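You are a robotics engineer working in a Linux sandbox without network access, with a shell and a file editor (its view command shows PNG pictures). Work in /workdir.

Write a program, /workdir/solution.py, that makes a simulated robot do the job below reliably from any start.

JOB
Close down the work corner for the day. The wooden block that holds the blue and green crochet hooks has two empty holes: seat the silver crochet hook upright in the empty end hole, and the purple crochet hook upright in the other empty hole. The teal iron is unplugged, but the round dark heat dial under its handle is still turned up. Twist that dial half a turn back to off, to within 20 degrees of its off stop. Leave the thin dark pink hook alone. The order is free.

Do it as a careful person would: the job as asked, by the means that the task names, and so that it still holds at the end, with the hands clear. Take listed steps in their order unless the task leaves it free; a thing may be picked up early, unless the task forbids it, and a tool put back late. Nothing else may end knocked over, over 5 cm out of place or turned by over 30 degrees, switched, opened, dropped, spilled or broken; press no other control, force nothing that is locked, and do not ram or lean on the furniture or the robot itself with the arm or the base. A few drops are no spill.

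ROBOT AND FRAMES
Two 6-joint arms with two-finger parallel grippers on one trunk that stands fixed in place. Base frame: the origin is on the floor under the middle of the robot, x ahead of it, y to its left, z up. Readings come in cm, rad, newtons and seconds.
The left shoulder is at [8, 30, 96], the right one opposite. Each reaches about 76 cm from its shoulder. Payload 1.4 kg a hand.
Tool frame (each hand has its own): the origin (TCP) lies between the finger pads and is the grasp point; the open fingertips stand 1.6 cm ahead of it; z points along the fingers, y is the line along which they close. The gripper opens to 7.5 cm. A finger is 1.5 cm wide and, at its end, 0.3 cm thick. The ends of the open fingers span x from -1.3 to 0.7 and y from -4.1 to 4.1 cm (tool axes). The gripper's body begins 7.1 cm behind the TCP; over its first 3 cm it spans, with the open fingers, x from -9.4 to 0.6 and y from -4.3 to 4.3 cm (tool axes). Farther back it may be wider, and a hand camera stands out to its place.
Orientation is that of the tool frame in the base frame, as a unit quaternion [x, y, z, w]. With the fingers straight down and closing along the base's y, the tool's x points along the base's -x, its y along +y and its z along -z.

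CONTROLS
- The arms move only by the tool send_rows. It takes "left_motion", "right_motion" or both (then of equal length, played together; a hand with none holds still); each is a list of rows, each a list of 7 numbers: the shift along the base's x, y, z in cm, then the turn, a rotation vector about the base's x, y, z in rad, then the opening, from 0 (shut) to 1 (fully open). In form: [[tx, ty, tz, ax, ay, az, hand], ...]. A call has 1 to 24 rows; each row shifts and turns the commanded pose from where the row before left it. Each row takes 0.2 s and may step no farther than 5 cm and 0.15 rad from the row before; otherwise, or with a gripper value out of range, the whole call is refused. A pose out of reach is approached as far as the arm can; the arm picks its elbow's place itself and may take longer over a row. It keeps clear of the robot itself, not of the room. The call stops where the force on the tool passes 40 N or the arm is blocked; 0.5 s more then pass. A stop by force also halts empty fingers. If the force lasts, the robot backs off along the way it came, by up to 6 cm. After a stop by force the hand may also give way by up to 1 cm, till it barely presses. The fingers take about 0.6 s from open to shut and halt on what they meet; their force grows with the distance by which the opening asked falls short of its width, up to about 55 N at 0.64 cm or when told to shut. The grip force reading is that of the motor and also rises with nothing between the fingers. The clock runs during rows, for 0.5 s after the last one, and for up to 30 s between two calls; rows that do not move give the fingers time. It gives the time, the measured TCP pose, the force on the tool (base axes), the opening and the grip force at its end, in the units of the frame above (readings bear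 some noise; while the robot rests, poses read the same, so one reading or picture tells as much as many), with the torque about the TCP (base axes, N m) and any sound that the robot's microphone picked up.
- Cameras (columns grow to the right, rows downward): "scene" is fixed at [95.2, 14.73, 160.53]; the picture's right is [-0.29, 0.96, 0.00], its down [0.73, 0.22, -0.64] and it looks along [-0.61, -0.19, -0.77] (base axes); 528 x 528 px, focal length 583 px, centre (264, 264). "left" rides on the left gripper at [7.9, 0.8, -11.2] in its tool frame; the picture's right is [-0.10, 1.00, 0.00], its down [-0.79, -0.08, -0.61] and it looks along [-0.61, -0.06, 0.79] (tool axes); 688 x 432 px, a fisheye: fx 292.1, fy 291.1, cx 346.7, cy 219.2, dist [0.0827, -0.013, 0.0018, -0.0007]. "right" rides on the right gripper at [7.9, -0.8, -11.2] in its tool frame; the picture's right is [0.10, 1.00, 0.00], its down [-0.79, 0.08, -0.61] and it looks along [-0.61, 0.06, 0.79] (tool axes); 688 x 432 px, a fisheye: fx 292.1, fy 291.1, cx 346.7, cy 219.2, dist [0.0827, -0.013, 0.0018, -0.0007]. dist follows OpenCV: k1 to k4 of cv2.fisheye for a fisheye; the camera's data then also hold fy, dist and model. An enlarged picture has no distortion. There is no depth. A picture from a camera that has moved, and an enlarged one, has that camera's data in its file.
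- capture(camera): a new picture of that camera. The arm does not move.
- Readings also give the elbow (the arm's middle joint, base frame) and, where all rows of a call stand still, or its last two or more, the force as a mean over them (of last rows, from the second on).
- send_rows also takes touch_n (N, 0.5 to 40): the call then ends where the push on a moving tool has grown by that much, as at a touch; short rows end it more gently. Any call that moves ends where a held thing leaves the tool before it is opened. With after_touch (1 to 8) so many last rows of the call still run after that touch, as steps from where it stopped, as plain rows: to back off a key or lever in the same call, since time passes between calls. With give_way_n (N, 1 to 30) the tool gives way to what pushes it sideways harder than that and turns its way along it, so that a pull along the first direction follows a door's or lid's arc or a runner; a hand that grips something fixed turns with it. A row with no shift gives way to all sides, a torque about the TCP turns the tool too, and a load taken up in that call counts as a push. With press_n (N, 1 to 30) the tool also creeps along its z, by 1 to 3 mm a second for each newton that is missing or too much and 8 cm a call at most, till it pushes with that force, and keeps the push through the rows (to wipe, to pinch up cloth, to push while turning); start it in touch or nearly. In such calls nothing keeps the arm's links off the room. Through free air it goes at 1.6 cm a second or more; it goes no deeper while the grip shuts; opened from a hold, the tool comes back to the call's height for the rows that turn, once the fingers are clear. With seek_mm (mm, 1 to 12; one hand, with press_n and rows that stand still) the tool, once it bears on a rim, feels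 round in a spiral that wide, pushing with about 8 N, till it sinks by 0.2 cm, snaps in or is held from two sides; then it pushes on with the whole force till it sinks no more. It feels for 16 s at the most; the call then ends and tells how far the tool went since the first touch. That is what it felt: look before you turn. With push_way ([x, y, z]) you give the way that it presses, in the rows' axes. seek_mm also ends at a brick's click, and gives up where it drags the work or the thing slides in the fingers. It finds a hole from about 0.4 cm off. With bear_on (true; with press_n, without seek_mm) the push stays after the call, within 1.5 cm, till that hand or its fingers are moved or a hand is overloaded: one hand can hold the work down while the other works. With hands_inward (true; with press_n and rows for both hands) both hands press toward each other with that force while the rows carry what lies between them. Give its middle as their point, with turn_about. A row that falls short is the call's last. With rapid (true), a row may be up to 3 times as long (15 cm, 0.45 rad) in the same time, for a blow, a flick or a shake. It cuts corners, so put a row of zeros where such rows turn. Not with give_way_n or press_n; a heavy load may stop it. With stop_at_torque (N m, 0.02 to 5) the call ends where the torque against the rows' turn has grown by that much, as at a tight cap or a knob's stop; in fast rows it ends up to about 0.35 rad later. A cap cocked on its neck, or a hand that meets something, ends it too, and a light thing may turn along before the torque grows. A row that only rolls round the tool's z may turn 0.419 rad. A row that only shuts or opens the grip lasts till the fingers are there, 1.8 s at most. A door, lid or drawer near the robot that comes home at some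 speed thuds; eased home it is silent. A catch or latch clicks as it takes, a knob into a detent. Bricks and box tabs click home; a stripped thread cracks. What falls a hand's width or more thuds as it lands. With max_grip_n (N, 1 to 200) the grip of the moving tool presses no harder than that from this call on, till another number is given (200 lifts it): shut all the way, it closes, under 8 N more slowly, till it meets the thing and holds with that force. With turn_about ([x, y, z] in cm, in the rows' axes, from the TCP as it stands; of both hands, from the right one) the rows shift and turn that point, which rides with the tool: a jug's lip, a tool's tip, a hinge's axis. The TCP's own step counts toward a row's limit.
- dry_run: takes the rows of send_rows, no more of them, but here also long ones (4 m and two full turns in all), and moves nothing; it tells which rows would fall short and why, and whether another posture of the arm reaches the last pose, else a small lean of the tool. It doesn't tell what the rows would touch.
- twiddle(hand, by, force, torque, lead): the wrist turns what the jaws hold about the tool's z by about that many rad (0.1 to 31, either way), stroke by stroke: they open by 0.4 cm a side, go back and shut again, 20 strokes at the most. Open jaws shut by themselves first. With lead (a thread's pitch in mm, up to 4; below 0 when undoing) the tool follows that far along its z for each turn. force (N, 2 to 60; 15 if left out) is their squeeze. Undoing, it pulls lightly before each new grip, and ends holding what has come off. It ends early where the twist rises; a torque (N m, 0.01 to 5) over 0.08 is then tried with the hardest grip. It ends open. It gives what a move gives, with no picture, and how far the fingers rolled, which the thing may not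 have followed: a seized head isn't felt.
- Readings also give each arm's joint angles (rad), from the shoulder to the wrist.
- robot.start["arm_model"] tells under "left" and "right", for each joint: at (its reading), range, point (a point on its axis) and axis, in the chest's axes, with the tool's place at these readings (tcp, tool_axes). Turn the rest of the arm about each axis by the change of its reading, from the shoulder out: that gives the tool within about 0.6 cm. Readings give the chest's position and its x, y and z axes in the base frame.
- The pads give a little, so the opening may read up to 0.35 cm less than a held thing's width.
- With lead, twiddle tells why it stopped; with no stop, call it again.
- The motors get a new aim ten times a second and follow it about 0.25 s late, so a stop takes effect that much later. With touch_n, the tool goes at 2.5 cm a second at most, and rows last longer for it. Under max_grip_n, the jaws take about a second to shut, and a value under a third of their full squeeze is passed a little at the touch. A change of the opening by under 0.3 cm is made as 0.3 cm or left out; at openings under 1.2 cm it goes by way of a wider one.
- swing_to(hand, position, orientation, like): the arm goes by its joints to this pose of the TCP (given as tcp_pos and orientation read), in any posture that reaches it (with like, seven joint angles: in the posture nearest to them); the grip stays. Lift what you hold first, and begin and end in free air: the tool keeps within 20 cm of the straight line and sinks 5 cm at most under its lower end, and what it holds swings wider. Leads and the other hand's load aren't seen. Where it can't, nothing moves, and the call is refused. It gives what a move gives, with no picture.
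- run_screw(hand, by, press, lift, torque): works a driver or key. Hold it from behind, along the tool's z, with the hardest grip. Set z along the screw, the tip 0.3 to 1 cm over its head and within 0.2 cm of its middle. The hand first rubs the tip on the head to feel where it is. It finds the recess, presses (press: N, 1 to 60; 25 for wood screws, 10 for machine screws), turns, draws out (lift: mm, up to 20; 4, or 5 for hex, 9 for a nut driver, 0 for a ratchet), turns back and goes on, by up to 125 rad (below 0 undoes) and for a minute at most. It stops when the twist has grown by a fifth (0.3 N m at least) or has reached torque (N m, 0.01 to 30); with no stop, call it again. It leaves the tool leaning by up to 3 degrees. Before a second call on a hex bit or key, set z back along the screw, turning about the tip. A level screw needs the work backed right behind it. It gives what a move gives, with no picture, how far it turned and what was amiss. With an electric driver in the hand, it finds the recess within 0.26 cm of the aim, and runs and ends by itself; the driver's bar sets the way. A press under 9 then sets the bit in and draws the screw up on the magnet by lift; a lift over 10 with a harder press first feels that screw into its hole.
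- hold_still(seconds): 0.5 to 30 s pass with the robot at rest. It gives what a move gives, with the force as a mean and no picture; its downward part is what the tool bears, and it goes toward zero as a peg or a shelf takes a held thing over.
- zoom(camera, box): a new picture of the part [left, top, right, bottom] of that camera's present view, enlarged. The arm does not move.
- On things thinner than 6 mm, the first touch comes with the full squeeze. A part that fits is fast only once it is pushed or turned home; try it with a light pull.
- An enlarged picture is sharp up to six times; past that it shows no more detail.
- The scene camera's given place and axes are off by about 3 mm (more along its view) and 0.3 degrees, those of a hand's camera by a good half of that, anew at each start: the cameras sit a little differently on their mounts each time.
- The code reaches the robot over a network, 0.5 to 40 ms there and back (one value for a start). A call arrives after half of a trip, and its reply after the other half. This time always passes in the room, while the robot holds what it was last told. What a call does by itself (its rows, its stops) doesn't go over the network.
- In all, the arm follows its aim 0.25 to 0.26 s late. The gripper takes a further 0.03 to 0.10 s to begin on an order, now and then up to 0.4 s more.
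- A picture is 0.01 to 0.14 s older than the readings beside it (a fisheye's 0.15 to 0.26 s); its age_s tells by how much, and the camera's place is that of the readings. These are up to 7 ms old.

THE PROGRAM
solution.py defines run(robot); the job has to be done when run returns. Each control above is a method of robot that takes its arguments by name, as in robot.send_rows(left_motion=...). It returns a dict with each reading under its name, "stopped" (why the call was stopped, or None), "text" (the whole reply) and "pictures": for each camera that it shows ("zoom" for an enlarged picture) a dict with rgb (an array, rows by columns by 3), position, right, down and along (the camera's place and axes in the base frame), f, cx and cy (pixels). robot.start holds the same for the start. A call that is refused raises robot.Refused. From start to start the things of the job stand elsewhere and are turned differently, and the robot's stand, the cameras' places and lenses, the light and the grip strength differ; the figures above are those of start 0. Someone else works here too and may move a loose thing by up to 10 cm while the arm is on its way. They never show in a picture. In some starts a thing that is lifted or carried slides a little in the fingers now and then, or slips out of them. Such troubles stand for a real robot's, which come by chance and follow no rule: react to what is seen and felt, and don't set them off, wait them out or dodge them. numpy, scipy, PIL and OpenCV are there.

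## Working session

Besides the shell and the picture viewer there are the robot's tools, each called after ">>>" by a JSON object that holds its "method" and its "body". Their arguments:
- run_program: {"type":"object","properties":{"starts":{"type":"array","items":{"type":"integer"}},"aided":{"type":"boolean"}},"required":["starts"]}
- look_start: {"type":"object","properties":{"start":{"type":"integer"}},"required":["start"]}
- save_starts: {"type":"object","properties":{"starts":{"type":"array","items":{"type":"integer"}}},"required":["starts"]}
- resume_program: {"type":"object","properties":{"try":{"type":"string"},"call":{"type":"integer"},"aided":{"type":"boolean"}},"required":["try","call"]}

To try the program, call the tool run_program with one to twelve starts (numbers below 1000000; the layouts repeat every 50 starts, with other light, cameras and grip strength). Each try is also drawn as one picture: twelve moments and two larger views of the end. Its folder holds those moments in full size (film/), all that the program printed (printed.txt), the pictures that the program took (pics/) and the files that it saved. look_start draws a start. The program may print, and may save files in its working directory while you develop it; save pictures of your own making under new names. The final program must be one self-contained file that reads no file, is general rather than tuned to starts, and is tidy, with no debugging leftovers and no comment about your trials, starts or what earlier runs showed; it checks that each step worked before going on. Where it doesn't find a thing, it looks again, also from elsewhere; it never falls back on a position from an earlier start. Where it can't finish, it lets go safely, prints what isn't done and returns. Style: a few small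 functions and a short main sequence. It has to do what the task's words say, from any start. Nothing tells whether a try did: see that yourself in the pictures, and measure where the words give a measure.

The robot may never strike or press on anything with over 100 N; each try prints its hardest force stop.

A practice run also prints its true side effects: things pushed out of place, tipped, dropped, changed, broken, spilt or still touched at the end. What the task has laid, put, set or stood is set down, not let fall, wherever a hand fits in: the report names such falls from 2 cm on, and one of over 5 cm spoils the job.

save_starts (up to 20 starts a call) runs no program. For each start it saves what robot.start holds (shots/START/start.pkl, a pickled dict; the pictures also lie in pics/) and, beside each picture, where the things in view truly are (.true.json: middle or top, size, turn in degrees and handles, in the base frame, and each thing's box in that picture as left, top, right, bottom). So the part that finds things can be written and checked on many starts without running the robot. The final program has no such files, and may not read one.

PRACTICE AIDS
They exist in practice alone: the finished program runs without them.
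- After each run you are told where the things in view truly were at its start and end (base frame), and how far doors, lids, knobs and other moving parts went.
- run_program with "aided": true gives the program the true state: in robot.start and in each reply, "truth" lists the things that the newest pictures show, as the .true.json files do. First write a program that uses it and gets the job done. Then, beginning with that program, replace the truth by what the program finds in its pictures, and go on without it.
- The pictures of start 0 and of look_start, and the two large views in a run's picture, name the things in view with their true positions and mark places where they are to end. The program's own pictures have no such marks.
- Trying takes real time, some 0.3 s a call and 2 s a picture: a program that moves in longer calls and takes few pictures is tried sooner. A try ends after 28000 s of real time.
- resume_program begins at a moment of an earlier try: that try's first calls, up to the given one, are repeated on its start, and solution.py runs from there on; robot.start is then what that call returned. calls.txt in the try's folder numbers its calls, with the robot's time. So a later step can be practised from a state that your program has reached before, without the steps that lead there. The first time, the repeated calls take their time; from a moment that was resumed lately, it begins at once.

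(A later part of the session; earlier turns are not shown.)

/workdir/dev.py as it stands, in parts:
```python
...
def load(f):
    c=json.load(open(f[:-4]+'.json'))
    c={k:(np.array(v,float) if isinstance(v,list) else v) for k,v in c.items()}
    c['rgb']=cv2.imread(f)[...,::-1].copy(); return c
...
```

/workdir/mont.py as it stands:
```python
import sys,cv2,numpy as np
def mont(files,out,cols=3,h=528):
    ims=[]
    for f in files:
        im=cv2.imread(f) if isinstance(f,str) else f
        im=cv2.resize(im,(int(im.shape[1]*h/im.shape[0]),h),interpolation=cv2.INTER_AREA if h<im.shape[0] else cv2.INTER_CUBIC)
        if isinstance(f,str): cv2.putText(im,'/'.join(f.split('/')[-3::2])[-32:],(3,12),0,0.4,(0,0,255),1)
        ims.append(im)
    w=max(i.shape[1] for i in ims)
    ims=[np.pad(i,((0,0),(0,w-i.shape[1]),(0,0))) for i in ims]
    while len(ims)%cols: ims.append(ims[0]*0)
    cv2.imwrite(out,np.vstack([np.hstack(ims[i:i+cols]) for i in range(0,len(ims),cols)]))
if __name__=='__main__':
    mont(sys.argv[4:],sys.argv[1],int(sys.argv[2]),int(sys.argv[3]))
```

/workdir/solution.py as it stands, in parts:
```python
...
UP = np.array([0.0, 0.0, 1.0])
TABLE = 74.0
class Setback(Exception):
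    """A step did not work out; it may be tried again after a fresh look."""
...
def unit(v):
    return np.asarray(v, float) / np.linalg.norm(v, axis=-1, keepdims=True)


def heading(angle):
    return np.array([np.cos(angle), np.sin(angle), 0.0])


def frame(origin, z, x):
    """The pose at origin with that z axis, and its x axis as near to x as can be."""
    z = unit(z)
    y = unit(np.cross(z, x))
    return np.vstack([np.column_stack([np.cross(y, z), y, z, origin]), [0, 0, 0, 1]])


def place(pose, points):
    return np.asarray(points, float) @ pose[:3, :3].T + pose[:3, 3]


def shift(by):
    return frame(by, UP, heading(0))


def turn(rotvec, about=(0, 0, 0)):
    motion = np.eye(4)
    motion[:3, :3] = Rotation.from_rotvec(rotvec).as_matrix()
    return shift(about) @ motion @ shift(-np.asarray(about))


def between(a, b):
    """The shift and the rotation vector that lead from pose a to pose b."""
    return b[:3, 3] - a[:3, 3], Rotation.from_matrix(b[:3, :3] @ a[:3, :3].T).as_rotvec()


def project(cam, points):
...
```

View /workdir/my/a.png

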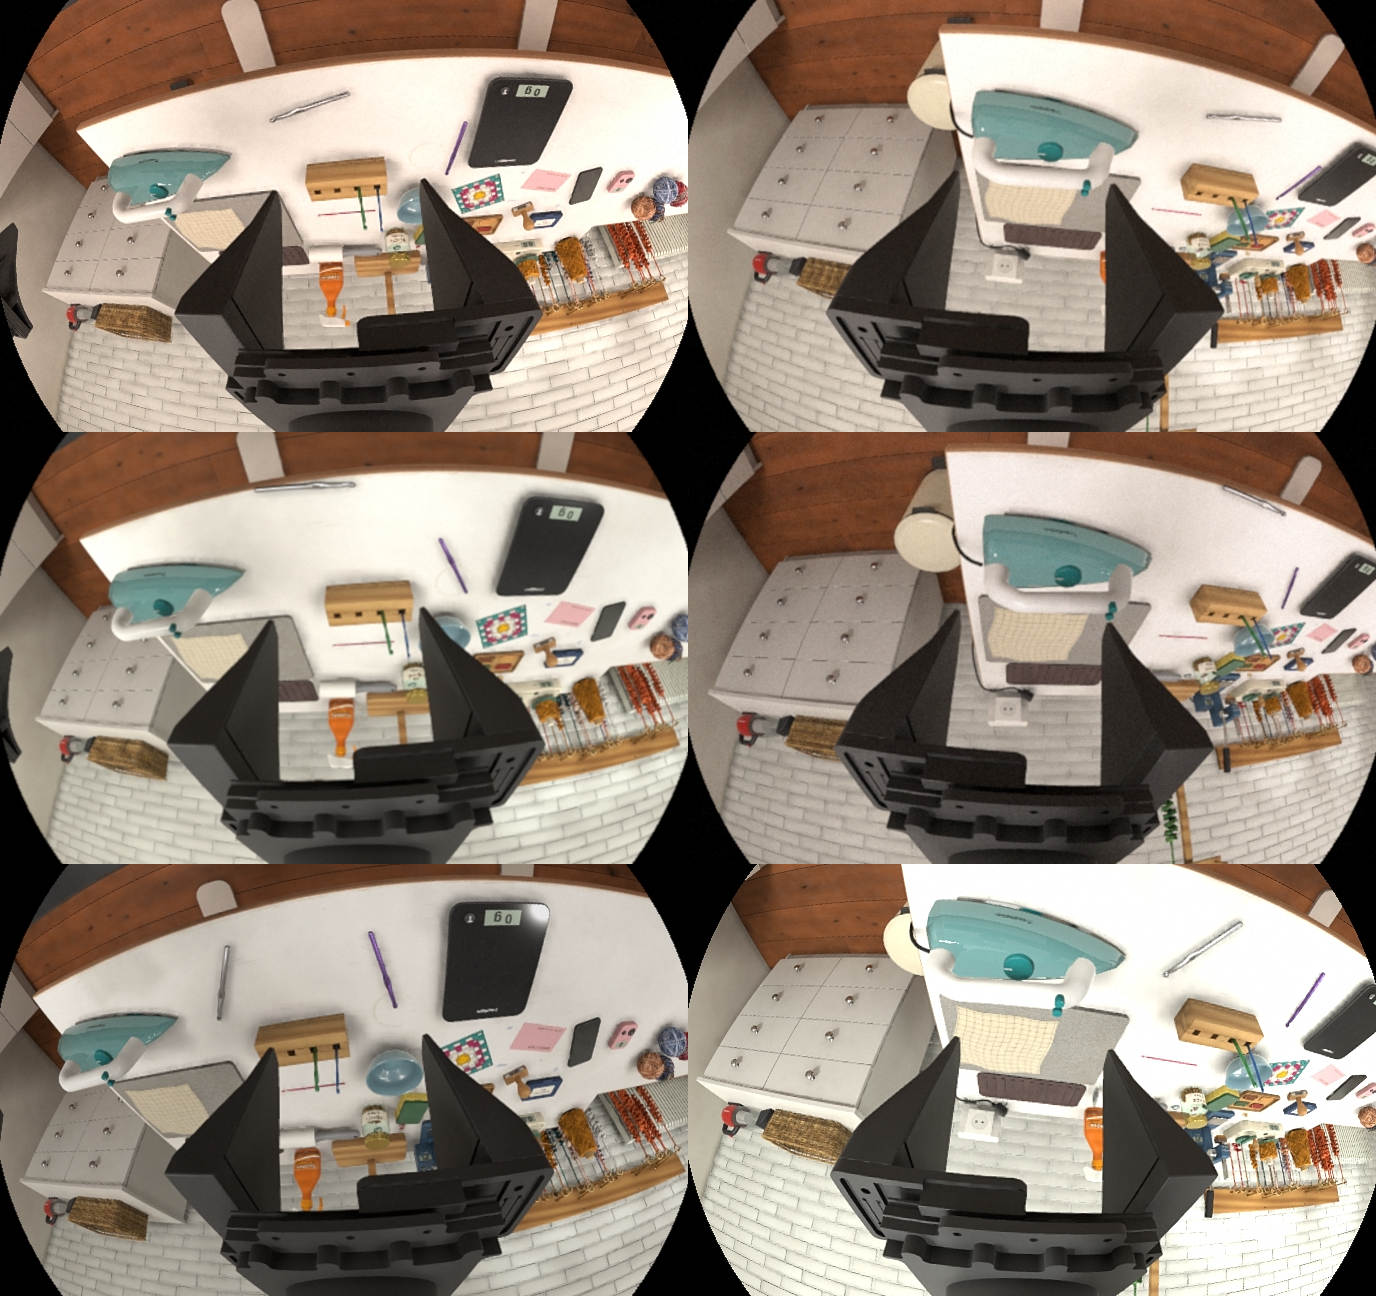

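View /workdir/my/b.png

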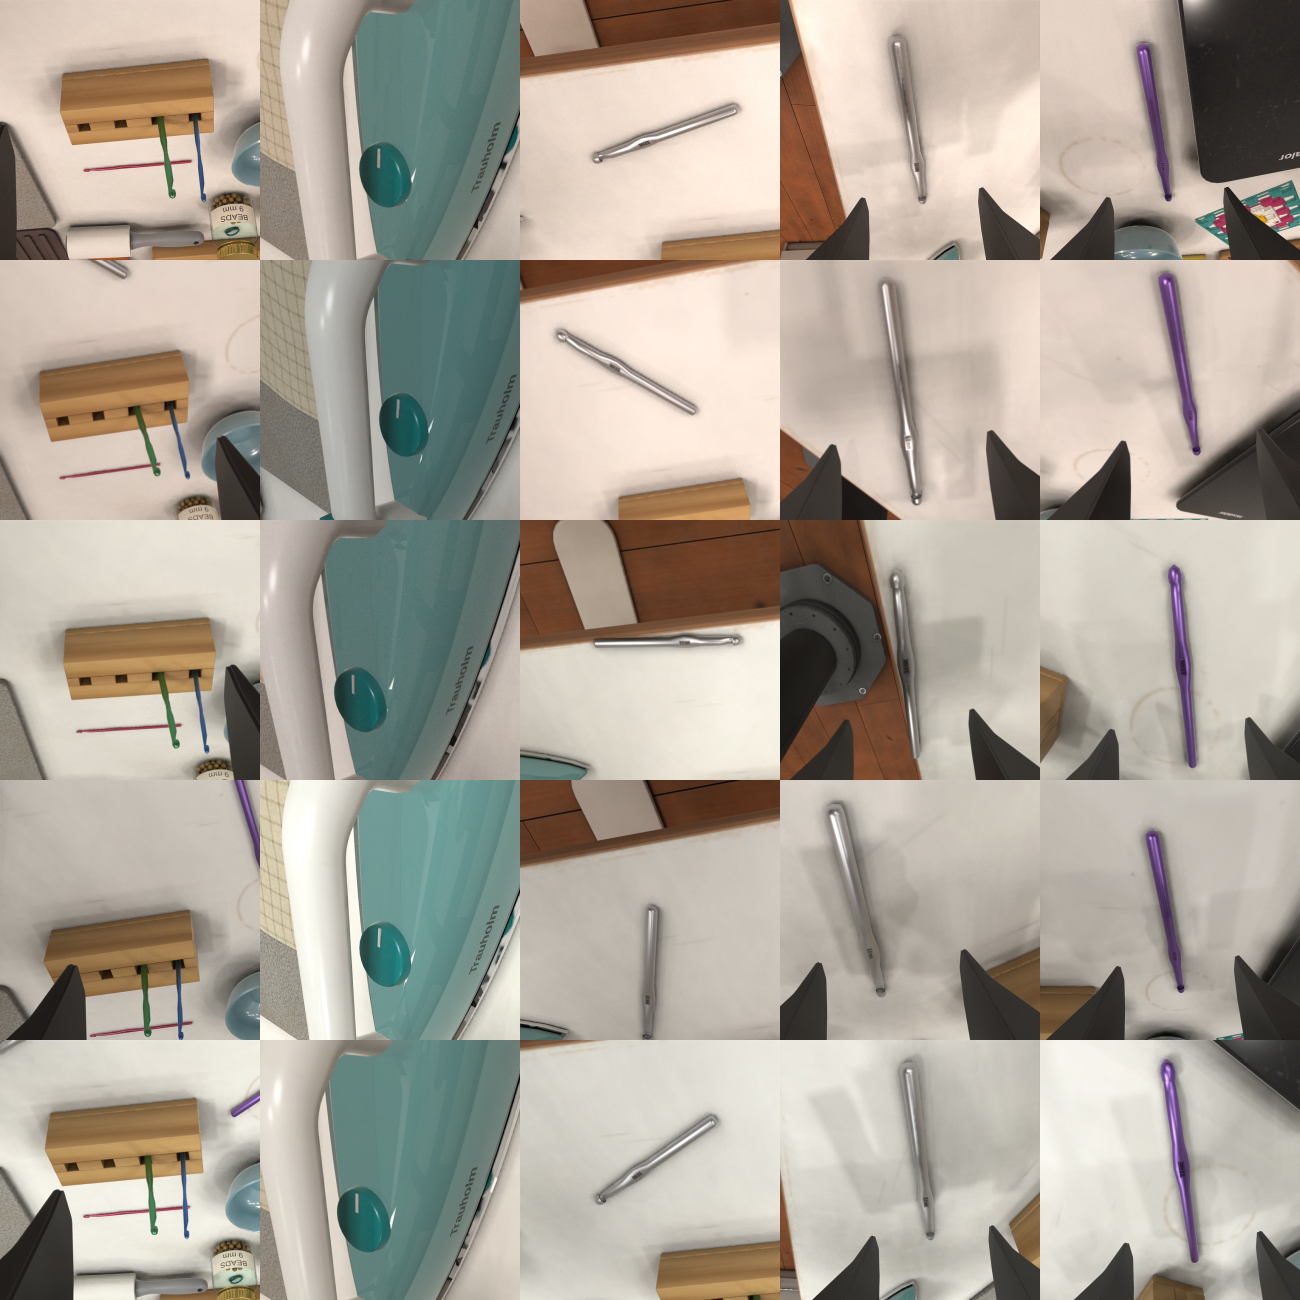

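```bash
cd /workdir; cat > src/3_pictures.py <<'E'
# ---------------------------------------------------------------- reading pictures

CELL = 0.2
GRID = np.stack(np.meshgrid(np.arange(18, 80, CELL), np.arange(-55, 65, CELL), [TABLE], indexing="ij"), -1)[:, :, 0]
COMPASS = np.array([heading(a)[:2] for a in np.radians(np.arange(0, 360, 5))])


def sample(image, pixels):
    pixels = np.atleast_2d(pixels).astype(np.float32)
    pixels = pixels[None] if pixels.ndim == 2 else pixels
    return cv2.remap(image.astype(np.float32), pixels, None, cv2.INTER_LINEAR, borderMode=cv2.BORDER_REPLICATE)


def seen_at(cam, points):
    """The colours that a picture shows at a grid of points."""
    return sample(smooth(cam["rgb"], 0.7), project(cam, points))


def in_view(cam, pixels, border=4):
    return np.all((pixels > border) & (pixels < np.array(cam["rgb"].shape[1::-1]) - border), axis=-1)


def smooth(image, sigma):
    return cv2.GaussianBlur(image.astype(np.float32), (0, 0), sigma)


def morph(image, operation, size):
    disc = cv2.getStructuringElement(cv2.MORPH_ELLIPSE, (int(size) | 1,) * 2)
    return cv2.morphologyEx(image.astype(np.float32), operation, disc).astype(image.dtype)


def coloured(rgb, colour):
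    r, g, b = np.moveaxis(rgb + 4.0, -1, 0)
    return {"wood": lambda: (r > 1.12 * g) & (r < 1.58 * g) & (g > 1.35 * b) & (g > 35),
            "teal": lambda: (g > 1.12 * r) & (b > 0.85 * g) & (b < 1.12 * g) & (g > 40),
            "dark teal": lambda: (g > 1.9 * r) & (b > 0.8 * g) & (b < 1.2 * g),
            "purple": lambda: (b > 1.3 * g) & (r > 1.12 * g) & (b > 0.95 * r) & (b > 35),
            "blue": lambda: (b > 1.35 * r) & (b > 1.1 * g) & (g > r),
            "green": lambda: (g > 1.25 * r) & (g > 1.3 * b),
            "grey": lambda: np.maximum(np.maximum(r, g), b) < 1.35 * np.minimum(np.minimum(r, g), b)}[colour]()


def blobs(mask):
    """The connected parts of a mask, the largest few first."""
    labels, _ = ndimage.label(mask)
    return [labels == i + 1 for i in np.argsort(-np.bincount(labels.ravel())[1:])[:8]]


def extent(mask):
    """How far a mask reaches in each direction of the compass (pixels)."""
    return (cv2.convexHull(cv2.findNonZero(mask.astype(np.uint8)))[:, 0] @ COMPASS.T).max(0) + 0.5


def edge_strength(image, pixels, normals, offsets):
    """The relative change of colour across the normals, at these offsets from the pixels."""
    across = normals[:, None]
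    spots = pixels[:, None] + across * offsets[:, None]
    ahead, behind = (sum(sample(image, spots + way * across + k * across[..., ::-1] * [1, -1]) for k in (-2, 0, 2))
                     for way in (1, -1))
    return np.linalg.norm(np.log((ahead + 60) / (behind + 60)), axis=-1)


def fit_edges(cam, outline, guess, leash, reaches):
    """Fit outline(x) -> (pixels, normals) to a picture's edges; gives x and the share that fits."""
    image, x = smooth(cam["rgb"], 0.9), np.array(guess, float)
    for reach in reaches:
        pixels, normals = outline(x)
        offsets = np.arange(-reach, reach + 0.1, 0.25)
        strength = edge_strength(image, pixels, normals, offsets)
        found = pixels + normals * offsets[(strength * (1 - 0.3 * (offsets / reach) ** 2)).argmax(1), None]
        shown = in_view(cam, pixels)
        clear = shown & (strength.max(1) > 0.04)
        fit = least_squares(lambda x: np.r_[((outline(x)[0] - found) * normals).sum(1)[clear], (x - guess) / leash],
                            x, loss="cauchy", f_scale=reach / 4, x_scale=leash, max_nfev=25)
        x = fit.x
    return x, np.sum(np.abs(fit.fun[:-len(x)]) < 1.5) / max(shown.sum(), len(shown) / 2)


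E
cat > src/5_block.py <<'E'
# ---------------------------------------------------------------- the block
# Its frame lies in the middle of its top, with x toward the empty end hole.

BLOCK = np.array([16.0, 6.0, 5.5])
BLOCK_CORNERS = np.array([[x, y, z] for x in (-0.5, 0.5) for y in (-0.5, 0.5) for z in (0, -1)]) * BLOCK
HOLES = {"blue": -6.0, "green": -2.0, "purple": 2.0, "silver": 6.0}
HOLE_WIDTH, HOLE_DEPTH = 1.5, 4.5


def block_edges(eye):
    """Points on the block's edges as seen from eye, and the edges' directions."""
    square = np.array([[1, 1, 0], [-1, 1, 0], [-1, -1, 0], [1, -1, 0], [1, 1, 0]]) / 2
    top, drop = square * BLOCK, -BLOCK[2] * UP
    facing = [(eye - (a + b) / 2) @ (a + b) > 0 for a, b in zip(top, top[1:])]
    lines = []
    for i in range(4):
        lines += [(top[i], top[i + 1])] + [square[i:i + 2] * HOLE_WIDTH + [x, 0, 0] for x in HOLES.values()]
        lines += [(top[i] + drop, top[i + 1] + drop)] if facing[i] else []
        lines += [(top[i], top[i] + drop)] if facing[i] != facing[i - 1] else []
    pairs = [(a + t * (b - a), unit(b - a)) for a, b in lines
             for t in np.linspace(0, 1, int(np.linalg.norm(b - a) / 0.4) + 2)[1:-1]]
    return np.swapaxes(pairs, 0, 1)


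def refit_block(cam, block, reaches=(10, 6, 3)):
    """The block's pose in a picture, from a pose near it."""
    points, ways = block_edges(place(np.linalg.inv(block), cam["position"]))

    def outline(x):
        pose = block @ shift(x[:3]) @ turn(x[3:])
        pixels = project(cam, place(pose, points))
        return pixels, unit(project(cam, place(pose, points + 0.1 * ways)) - pixels)[:, ::-1] * [1, -1]

    x, share = fit_edges(cam, outline, np.zeros(6), np.array([1, 1, 1, 0.03, 0.03, 0.03]), reaches)
    if share < 0.5:
        raise Setback("the block is not where it was expected")
    return block @ shift(x[:3]) @ turn(x[3:])


def guess_block(cam):
    """A rough pose of the block: that of the wood-coloured patch which has its outline."""
    wood = coloured(smooth(cam["rgb"], 1), "wood")
    plan = sample(wood, project(cam, GRID + BLOCK[2] / 2 * UP)) > 0.5
    best, block = 0.35, None
    for patch in blobs(morph(morph(plan, cv2.MORPH_OPEN, 0.6 / CELL), cv2.MORPH_CLOSE, 2.6 / CELL)):
        if not 50 < patch.sum() * CELL ** 2 < 500:
            continue
        spots = GRID[patch] + BLOCK[2] / 2 * UP
        middle, reach = spots.mean(0) + BLOCK[2] / 2 * UP, (project(cam, spots) @ COMPASS.T).max(0)
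        scale = np.linalg.norm(middle - cam["position"]) / cam["f"]

        def pose(x):
            return frame(middle + x[:3], UP, heading(x[3]))

        def misfit(x):
            return np.r_[((project(cam, place(pose(x), BLOCK_CORNERS)) @ COMPASS.T).max(0) - reach) * scale, x[2] / 20]

        for yaw in np.arange(4) * np.pi / 4:
            fit = least_squares(misfit, [0, 0, 0, yaw], loss="soft_l1", f_scale=0.2, max_nfev=30)
            if np.abs(fit.fun).mean() < best and abs(fit.x[2]) < 7:
                best, block = np.abs(fit.fun).mean(), pose(fit.x)
    if block is None:
        raise Setback("the block is not in view")
    return block


def standing_share(cam, block, colour, hole):
    """How much of the space over a hole shows that colour, height by height."""
    heights, across = np.linspace(0.5, 7, 20), np.linspace(-1.9, 1.9, 39)
    spots = place(block, [[[hole + a, 0, h] for a in across] for h in heights])
    return coloured(seen_at(cam, spots), colour).any(1).mean()


def find_block(cam):
    block = refit_block(cam, guess_block(cam), (0.012 * cam["f"] + 4, 0.006 * cam["f"] + 4, 5, 3))
    shares = [sum(standing_share(cam, block, c, way * HOLES[c]) for c in ("blue", "green")) for way in (1, -1)]
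    if abs(shares[0] - shares[1]) < 0.5:
        raise Setback("the blue and green hooks are not in view")
    return block if shares[0] > shares[1] else block @ turn(np.pi * UP)


def levelling(block, hand):
    """The motion about the hand that stands the block, as its camera sees it, level on the table."""
    motion = turn(np.cross(block[:3, 2], UP), hand[:3, 3])
    return shift((TABLE + BLOCK[2] - (motion @ block)[2, 3]) * UP) @ motion


E
cat > build.sh <<'E'
cd /workdir; cat src/*.py > sol.py; cat sol.py $1 > solution.py
E
cat > t.py <<'E'
import pickle,time
from mont import mont
import sol
from sol import *
np.set_printoptions(precision=2,suppress=True,linewidth=200)
fe=sol.fit_edges
def f2(*a):
    r=fe(*a); print('  share %.2f'%r[1],end=' '); return r
sol.fit_edges=f2
ims=[]
for s in (0,6,8,11,14,16,24,27):
    D=pickle.load(open(f'runs/011_start{s}/data.pkl','rb')); B=np.array([t for t in D['truth'] if t['name']=='hook stand'][0]['centre'])+[0,0,2.8]
    for k in('scene','survey','block'):
        c=D[k]; t=time.time()
        try: b=find_block(c)
        except Setback as e: print(s,k,e); continue
        l=levelling(b,D['survey_pose'])@b
        print(s,k,b[:3,3]-B,np.degrees(between(frame(B,UP,[0,-1,0]),b)[1]),'lev',l[:3,3]-B,'%.1fs'%(time.time()-t))
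        if k=='block' and s in(6,27,24):
            im=cv2.resize(c['rgb'],None,fx=2,fy=2); uv=project(c,place(b,block_edges(place(np.linalg.inv(b),c['position']))[0]))*2+.5
            for u,v in uv: cv2.circle(im,(round(u),round(v)),1,(255,0,0),-1)
            u,v=uv.mean(0).astype(int); ims.append(im[max(0,v-260):v+220,max(0,u-460):u+460,::-1])
mont(ims[:2],'my/a.png',2,480)
E
sh build.sh; python3 t.py
```

```text
  share 0.99 0 scene the blue and green hooks are not in view
  share 1.00 0 survey the blue and green hooks are not in view
  share 0.83 0 block [ 1.22 -0.09  0.1 ] [ 1.   -1.3  -2.11] lev [ 0.56 -0.58  0.  ] 0.2s
6 scene the block is not in view
  share 1.00 6 survey the blue and green hooks are not in view
  share 0.83 6 block [-0.79  1.27 -2.7 ] [-0.27  3.08  0.84] lev [0.83 1.43 0.  ] 0.2s
  share 1.00 8 scene the blue and green hooks are not in view
  share 1.00 8 survey the blue and green hooks are not in view
  share 0.70 8 block [ 0.88 -2.12  1.08] [-2.3  -1.43  5.67] lev [ 0.13 -1.04  0.  ] 0.2s
  share 0.98 11 scene [-0.84  1.43 -0.6 ] [ 0.38 -0.59 -0.62] lev [-1.15  1.24  0.  ] 0.1s
  share 0.99 11 survey the blue and green hooks are not in view
  share 0.82 11 block [-0.61 -1.11 -1.23] [-3.3   1.    1.32] lev [-0.12  0.59  0.  ] 0.2s
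  share 0.97 14 scene [-0.55  0.82 -0.54] [ 0.14 -0.91 -0.23] lev [-1.01  0.75  0.  ] 0.1s
  share 1.00 14 survey the blue and green hooks are not in view
  share 0.83 14 block [ 0.62 -0.9  -0.15] [-0.35 -0.27 -1.72] lev [ 0.49 -0.73  0.  ] 0.2s
  share 0.85 16 scene [-0.72  2.93 -2.6 ] [ 1.27  0.64 -0.7 ] lev [-0.38  2.24  0.  ] 0.2s
  share 0.99 16 survey the blue and green hooks are not in view
  share 0.81 16 block [ 0.65  1.21 -0.36] [ 1.37 -0.29  0.55] lev [0.5  0.51 0.  ] 0.2s
  share 0.94 24 scene [-0.37 -0.09 -0.65] [-0.86 -0.19  0.61] lev [-0.47  0.35  0.  ] 0.3s
  share 0.99 24 survey the blue and green hooks are not in view
  share 0.81 24 block [-1.96  0.09 -2.95] [-1.73  3.81 -1.1 ] lev [0.08 0.99 0.  ] 0.2s
27 scene the block is not in view
  share 0.92 27 survey the blue and green hooks are not in view
  share 0.72 27 block [ 2.39 -0.96  2.12] [-3.79 -4.82  0.78] lev [0.05 0.86 0.  ] 0.2s
```

View /workdir/my/a.png

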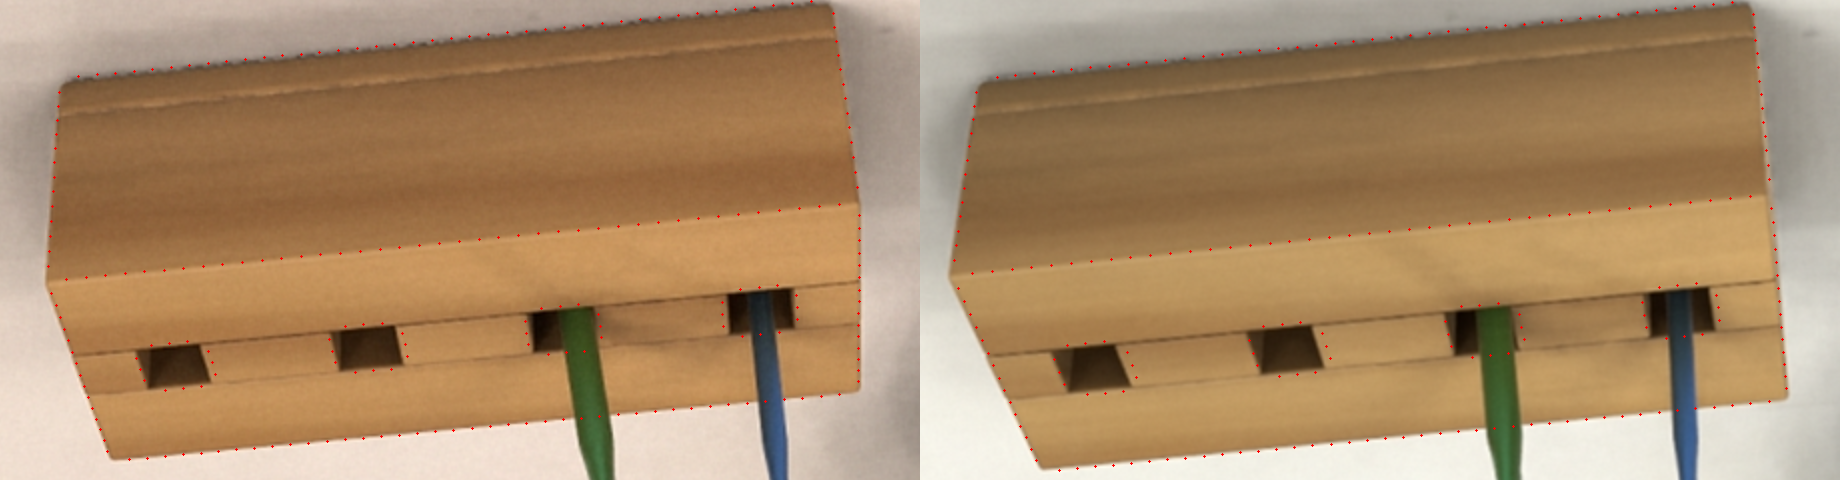

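```bash
cd /workdir && ls && cat build.sh && for f in src/*.py; do echo "#### $f"; cat $f; done
```

```text
build.sh
dev.py
e1.py
e2.py
e3.py
e4.py
lib0.py
mont.py
my
pics
runs
shots
sol.py
solution.py
src
start0
t.py
tr.py
cd /workdir; cat src/*.py > sol.py; cat sol.py $1 > solution.py
#### src/1_geometry.py
"""Turn the iron's heat dial off and stand the purple and silver crochet hooks in their block.

Lengths are in cm. A pose is a 4 x 4 matrix in the base frame. The arms' readings are a few
degrees off, so every fine move is measured in a picture from the hand that makes it.
"""
import cv2
import numpy as np
from scipy import ndimage
from scipy.optimize import least_squares
from scipy.spatial.transform import Rotation

UP = np.array([0.0, 0.0, 1.0])
TABLE = 74.0


class Setback(Exception):
    """A step did not work out; it may be tried again after a fresh look."""


# ---------------------------------------------------------------- geometry

def unit(v):
    return np.asarray(v, float) / np.linalg.norm(v, axis=-1, keepdims=True)


def heading(angle):
    return np.array([np.cos(angle), np.sin(angle), 0.0])


def frame(origin, z, x):
    """The pose at origin with that z axis, and its x axis as near to x as can be."""
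    z = unit(z)
    y = unit(np.cross(z, x))
    return np.vstack([np.column_stack([np.cross(y, z), y, z, origin]), [0, 0, 0, 1]])


def place(pose, points):
    return np.asarray(points, float) @ pose[:3, :3].T + pose[:3, 3]


def shift(by):
    return frame(by, UP, heading(0))


def turn(rotvec, about=(0, 0, 0)):
    motion = np.eye(4)
    motion[:3, :3] = Rotation.from_rotvec(rotvec).as_matrix()
    return shift(about) @ motion @ shift(-np.asarray(about))


def between(a, b):
    """The shift and the rotation vector that lead from pose a to pose b."""
    return b[:3, 3] - a[:3, 3], Rotation.from_matrix(b[:3, :3] @ a[:3, :3].T).as_rotvec()


def project(cam, points):
    x, y, z = (np.dot(np.asarray(points) - cam["position"], cam[k]) for k in ("right", "down", "along"))
    if cam.get("model") == "fisheye":
        off_axis = np.hypot(x, y) + 1e-9
        angle = np.arctan2(off_axis, z)
        scale = angle * np.polyval([*cam["dist"][::-1], 1], angle ** 2) / off_axis
    else:
        scale = 1 / np.maximum(z, 0.1)
    return np.stack([cam["cx"] + cam["f"] * x * scale, cam["cy"] + cam.get("fy", cam["f"]) * y * scale], -1)


def moved_camera(cam, motion):
    axes = {k: motion[:3, :3] @ cam[k] for k in ("right", "down", "along")}
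    return dict(cam, position=place(motion, cam["position"]), **axes)


#### src/2_arm.py
# ---------------------------------------------------------------- the arms

class Arm:
    """One arm: its kinematics, its commanded pose (aim), its moves and its camera."""

    UPPER, FORE, FORE_BEND, LINK = 26.4, 25.23, 0.2403, 7.38
    WRIST = np.array([-4.33, 0.0, -16.69])
    LIMITS = np.array([[-2.5, -1.53, 0.45, -1.53, -1.53, -2.05], [2.5, 2.05, 3.05, 1.53, 1.53, 2.05]])
    STIFFNESS = np.array([8000, 8000, 8000, 1000, 1000, 1000])  # N cm per rad
    WIDEST = 7.5

    def __init__(self, robot, side):
        self.robot, self.side, self.reply = robot, side, robot.start
        self.base = np.array([6.0, 30.0 if side == "left" else -30.0, 96.0])
        self.aim, self.opening = self.pose, min(self.width, self.WIDEST)

    @property
    def pose(self):
        axes = Rotation.from_quat(self.reply[self.side + "_orientation"]).as_matrix()
        return frame(self.reply[self.side + "_tcp_pos"], axes[:, 2], axes[:, 0])

    @property
    def width(self):
        return max(self.reply[self.side + "_gripper_width"], 0.0)

    def joints(self, pose):
        """The joint angles for a pose; out of reach, the elbow comes out straight."""
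        wrist = place(pose, self.WRIST) - self.base
        yaw = np.arctan2(wrist[1], wrist[0])
        out, side, x, z = heading(yaw), heading(yaw + np.pi / 2), pose[:3, 0], pose[:3, 2]
        pitch = np.arctan2(z @ out, z[2]) % (2 * np.pi)
        link = out * np.sin(pitch) + UP * np.cos(pitch)
        unrolled = np.cross(side, link)
        roll = np.arctan2(np.cross(unrolled, x) @ z, unrolled @ x)
        r, h = wrist @ out - self.LINK * np.sin(pitch) - 2, wrist[2] - self.LINK * np.cos(pitch)
        bend = np.arccos(np.clip((r * r + h * h - self.UPPER ** 2 - self.FORE ** 2)
                                 / (2 * self.UPPER * self.FORE), -1, 1))
        shoulder = np.arctan2(r, h) - np.arctan2(self.FORE * np.sin(bend), self.UPPER + self.FORE * np.cos(bend))
        elbow = bend + self.FORE_BEND
        return np.array([yaw, shoulder, elbow, pitch - shoulder - elbow, np.arcsin(z @ side), roll])

    def chain(self, q):
        """The tool's pose for these joint angles, and each joint's point and axis."""
        out, side = heading(q[0]), heading(q[0] + np.pi / 2)
        upper, fore, link = (out * np.sin(a) + UP * np.cos(a) for a in np.cumsum(q[1:4]) - [0, self.FORE_BEND, 0])
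        points = np.cumsum([self.base, 2 * out, self.UPPER * upper, self.FORE * fore, self.LINK * link, 0 * UP], 0)
        unrolled, z = np.cross(side, link), link * np.cos(q[4]) + side * np.sin(q[4])
        x = unrolled * np.cos(q[5]) + np.cross(z, unrolled) * np.sin(q[5])
        return frame(points[-1], z, x) @ shift(-self.WRIST), points, np.array([UP, side, side, side, -unrolled, z])

    def leeway(self, pose):
        """How far (rad) the joints stay from their ends at a pose."""
        q = self.joints(pose)
        return min(*(q - self.LIMITS[0]), *(self.LIMITS[1] - q))

    def pressing(self, pose, point, force):
        """The aim at which the soft joints, held at pose, push with force at that point."""
        q = self.joints(pose)
        _, points, axes = self.chain(q)
        return self.chain(q + np.cross(axes, point - points) @ force / self.STIFFNESS)[0]

    def move(self, *poses, step=2.5, **options):
        """Go through the poses on straight lines, step cm a row at most, and come to rest."""
        rows, grip = [], self.opening / self.WIDEST
        for pose in poses:
            way, twist = between(self.aim, pose)
            count = int(max(np.linalg.norm(way) / step, np.linalg.norm(twist) / 0.13)) + 1
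            rows += [[*map(float, way / count), *map(float, twist / count), grip]] * count
            self.aim = pose
        rows.append([0, 0, 0, 0, 0, 0, grip])
        for first in range(0, len(rows), 24):
            self.reply = self.robot.send_rows(**{self.side + "_motion": rows[first:first + 24]}, **options)
            if self.reply["stopped"]:
                self.aim = self.pose
                raise Setback(f"the {self.side} arm stopped: {self.reply['stopped']}")

    def grip(self, opening, **options):
        self.opening = float(opening)
        self.move(self.aim, **options)

    def settle(self, pose, within=0.12):
        """Nudge the aim until the readings, which trail it, are at the pose."""
        for _ in range(6):
            way, twist = between(self.pose, pose)
            if np.linalg.norm(way) + 5 * np.linalg.norm(twist) < within:
                break
            self.move(shift(way) @ turn(twist, self.aim[:3, 3]) @ self.aim, step=1)

    def route(self, pose, lift=0.0):
        """Poses on a way by the joints to pose, with the shoulder raised by lift (rad) in between."""
        start, goal, up = self.joints(self.aim), self.joints(pose), np.array([0, -lift, 0, 0, 0, 0])
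        corners = [start, start + up, goal + up, goal]
        return [self.chain(q)[0] for a, b in zip(corners, corners[1:])
                for q in np.linspace(a, b, int(np.ceil(np.linalg.norm((b - a) * [2, 2, 1, 1, 1, 1]) / 0.11)) + 1)[1:]]

    def picture(self):
        return self.robot.capture(camera=self.side)["pictures"][self.side]

    def close_up(self, points):
        """An enlarged picture that takes in the points."""
        motion = self.pose @ np.linalg.inv(Arm(self.robot, self.side).pose)
        cam = moved_camera(self.robot.start["pictures"][self.side], motion)
        size = np.array(cam["rgb"].shape[1::-1])
        pixels = np.clip(project(cam, points), 0, size)
        half = np.minimum(max(np.ptp(pixels, axis=0).max(), 115), size) / 2
        middle = np.clip((pixels.min(0) + pixels.max(0)) / 2, half, size - half)
        box = [float(v) for v in (*(middle - half), *(middle + half))]
        return self.robot.zoom(camera=self.side, box=box)["pictures"]["zoom"]


def around(point, radius):
    return point + radius * np.vstack([np.eye(3), -np.eye(3)])


def leaning(point, lean, azimuth=0.0):
    """The hand at a point, its fingers leaning from straight down toward that azimuth."""
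    return frame(point, np.sin(lean) * heading(azimuth) - np.cos(lean) * UP, -heading(azimuth))


#### src/3_pictures.py
# ---------------------------------------------------------------- reading pictures

CELL = 0.2
GRID = np.stack(np.meshgrid(np.arange(18, 80, CELL), np.arange(-55, 65, CELL), [TABLE], indexing="ij"), -1)[:, :, 0]
COMPASS = np.array([heading(a)[:2] for a in np.radians(np.arange(0, 360, 5))])


def sample(image, pixels):
    pixels = np.atleast_2d(pixels).astype(np.float32)
    pixels = pixels[None] if pixels.ndim == 2 else pixels
    return cv2.remap(image.astype(np.float32), pixels, None, cv2.INTER_LINEAR, borderMode=cv2.BORDER_REPLICATE)


def seen_at(cam, points):
    """The colours that a picture shows at a grid of points."""
    return sample(smooth(cam["rgb"], 0.7), project(cam, points))


def in_view(cam, pixels, border=4):
    return np.all((pixels > border) & (pixels < np.array(cam["rgb"].shape[1::-1]) - border), axis=-1)


def smooth(image, sigma):
    return cv2.GaussianBlur(image.astype(np.float32), (0, 0), sigma)


def morph(image, operation, size):
    disc = cv2.getStructuringElement(cv2.MORPH_ELLIPSE, (int(size) | 1,) * 2)
    return cv2.morphologyEx(image.astype(np.float32), operation, disc).astype(image.dtype)


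def coloured(rgb, colour):
    r, g, b = np.moveaxis(rgb + 4.0, -1, 0)
    return {"wood": lambda: (r > 1.12 * g) & (r < 1.58 * g) & (g > 1.35 * b) & (g > 35),
            "teal": lambda: (g > 1.12 * r) & (b > 0.85 * g) & (b < 1.12 * g) & (g > 40),
            "dark teal": lambda: (g > 1.9 * r) & (b > 0.8 * g) & (b < 1.2 * g),
            "purple": lambda: (b > 1.3 * g) & (r > 1.12 * g) & (b > 0.95 * r) & (b > 35),
            "blue": lambda: (b > 1.35 * r) & (b > 1.1 * g) & (g > r),
            "green": lambda: (g > 1.25 * r) & (g > 1.3 * b),
            "grey": lambda: np.maximum(np.maximum(r, g), b) < 1.35 * np.minimum(np.minimum(r, g), b)}[colour]()


def blobs(mask):
    """The connected parts of a mask, the largest few first."""
    labels, _ = ndimage.label(mask)
    return [labels == i + 1 for i in np.argsort(-np.bincount(labels.ravel())[1:])[:8]]


def extent(mask):
    """How far a mask reaches in each direction of the compass (pixels)."""
    return (cv2.convexHull(cv2.findNonZero(mask.astype(np.uint8)))[:, 0] @ COMPASS.T).max(0) + 0.5


def edge_strength(image, pixels, normals, offsets):
    """The relative change of colour across the normals, at these offsets from the pixels."""
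    across = normals[:, None]
    spots = pixels[:, None] + across * offsets[:, None]
    ahead, behind = (sum(sample(image, spots + way * across + k * across[..., ::-1] * [1, -1]) for k in (-2, 0, 2))
                     for way in (1, -1))
    return np.linalg.norm(np.log((ahead + 60) / (behind + 60)), axis=-1)


def fit_edges(cam, outline, guess, leash, reaches):
    """Fit outline(x) -> (pixels, normals) to a picture's edges; gives x and the share that fits."""
    image, x = smooth(cam["rgb"], 0.9), np.array(guess, float)
    for reach in reaches:
        pixels, normals = outline(x)
        offsets = np.arange(-reach, reach + 0.1, 0.25)
        strength = edge_strength(image, pixels, normals, offsets)
        found = pixels + normals * offsets[(strength * (1 - 0.3 * (offsets / reach) ** 2)).argmax(1), None]
        shown = in_view(cam, pixels)
        clear = shown & (strength.max(1) > 0.04)
        fit = least_squares(lambda x: np.r_[((outline(x)[0] - found) * normals).sum(1)[clear], (x - guess) / leash],
                            x, loss="cauchy", f_scale=reach / 4, x_scale=leash, max_nfev=25)
        x = fit.x
    return x, np.sum(np.abs(fit.fun[:-len(x)]) < 1.5) / max(shown.sum(), len(shown) / 2)


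#### src/5_block.py
# ---------------------------------------------------------------- the block
# Its frame lies in the middle of its top, with x toward the empty end hole.

BLOCK = np.array([16.0, 6.0, 5.5])
BLOCK_CORNERS = np.array([[x, y, z] for x in (-0.5, 0.5) for y in (-0.5, 0.5) for z in (0, -1)]) * BLOCK
HOLES = {"blue": -6.0, "green": -2.0, "purple": 2.0, "silver": 6.0}
HOLE_WIDTH, HOLE_DEPTH = 1.5, 4.5


def block_edges(eye):
    """Points on the block's edges as seen from eye, and the edges' directions."""
    square = np.array([[1, 1, 0], [-1, 1, 0], [-1, -1, 0], [1, -1, 0], [1, 1, 0]]) / 2
    top, drop = square * BLOCK, -BLOCK[2] * UP
    facing = [(eye - (a + b) / 2) @ (a + b) > 0 for a, b in zip(top, top[1:])]
    lines = []
    for i in range(4):
        lines += [(top[i], top[i + 1])] + [square[i:i + 2] * HOLE_WIDTH + [x, 0, 0] for x in HOLES.values()]
        lines += [(top[i] + drop, top[i + 1] + drop)] if facing[i] else []
        lines += [(top[i], top[i] + drop)] if facing[i] != facing[i - 1] else []
    pairs = [(a + t * (b - a), unit(b - a)) for a, b in lines
             for t in np.linspace(0, 1, int(np.linalg.norm(b - a) / 0.4) + 2)[1:-1]]
    return np.swapaxes(pairs, 0, 1)


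def refit_block(cam, block, reaches=(10, 6, 3)):
    """The block's pose in a picture, from a pose near it."""
    points, ways = block_edges(place(np.linalg.inv(block), cam["position"]))

    def outline(x):
        pose = block @ shift(x[:3]) @ turn(x[3:])
        pixels = project(cam, place(pose, points))
        return pixels, unit(project(cam, place(pose, points + 0.1 * ways)) - pixels)[:, ::-1] * [1, -1]

    x, share = fit_edges(cam, outline, np.zeros(6), np.array([1, 1, 1, 0.03, 0.03, 0.03]), reaches)
    if share < 0.5:
        raise Setback("the block is not where it was expected")
    return block @ shift(x[:3]) @ turn(x[3:])


def guess_block(cam):
    """A rough pose of the block: that of the wood-coloured patch which has its outline."""
    wood = coloured(smooth(cam["rgb"], 1), "wood")
    plan = sample(wood, project(cam, GRID + BLOCK[2] / 2 * UP)) > 0.5
    best, block = 0.35, None
    for patch in blobs(morph(morph(plan, cv2.MORPH_OPEN, 0.6 / CELL), cv2.MORPH_CLOSE, 2.6 / CELL)):
        if not 50 < patch.sum() * CELL ** 2 < 500:
            continue
        spots = GRID[patch] + BLOCK[2] / 2 * UP
        middle, reach = spots.mean(0) + BLOCK[2] / 2 * UP, (project(cam, spots) @ COMPASS.T).max(0)
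        scale = np.linalg.norm(middle - cam["position"]) / cam["f"]

        def pose(x):
            return frame(middle + x[:3], UP, heading(x[3]))

        def misfit(x):
            return np.r_[((project(cam, place(pose(x), BLOCK_CORNERS)) @ COMPASS.T).max(0) - reach) * scale, x[2] / 20]

        for yaw in np.arange(4) * np.pi / 4:
            fit = least_squares(misfit, [0, 0, 0, yaw], loss="soft_l1", f_scale=0.2, max_nfev=30)
            if np.abs(fit.fun).mean() < best and abs(fit.x[2]) < 7:
                best, block = np.abs(fit.fun).mean(), pose(fit.x)
    if block is None:
        raise Setback("the block is not in view")
    return block


def standing_share(cam, block, colour, hole):
    """How much of the space over a hole shows that colour, height by height."""
    heights, across = np.linspace(0.5, 7, 20), np.linspace(-1.9, 1.9, 39)
    spots = place(block, [[[hole + a, 0, h] for a in across] for h in heights])
    return coloured(seen_at(cam, spots), colour).any(1).mean()


def find_block(cam):
    block = refit_block(cam, guess_block(cam), (0.012 * cam["f"] + 4, 0.006 * cam["f"] + 4, 5, 3))
    shares = [sum(standing_share(cam, block, c, way * HOLES[c]) for c in ("blue", "green")) for way in (1, -1)]
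    if abs(shares[0] - shares[1]) < 0.5:
        raise Setback("the blue and green hooks are not in view")
    return block if shares[0] > shares[1] else block @ turn(np.pi * UP)


def levelling(block, hand):
    """The motion about the hand that stands the block, as its camera sees it, level on the table."""
    motion = turn(np.cross(block[:3, 2], UP), hand[:3, 3])
    return shift((TABLE + BLOCK[2] - (motion @ block)[2, 3]) * UP) @ motion
```

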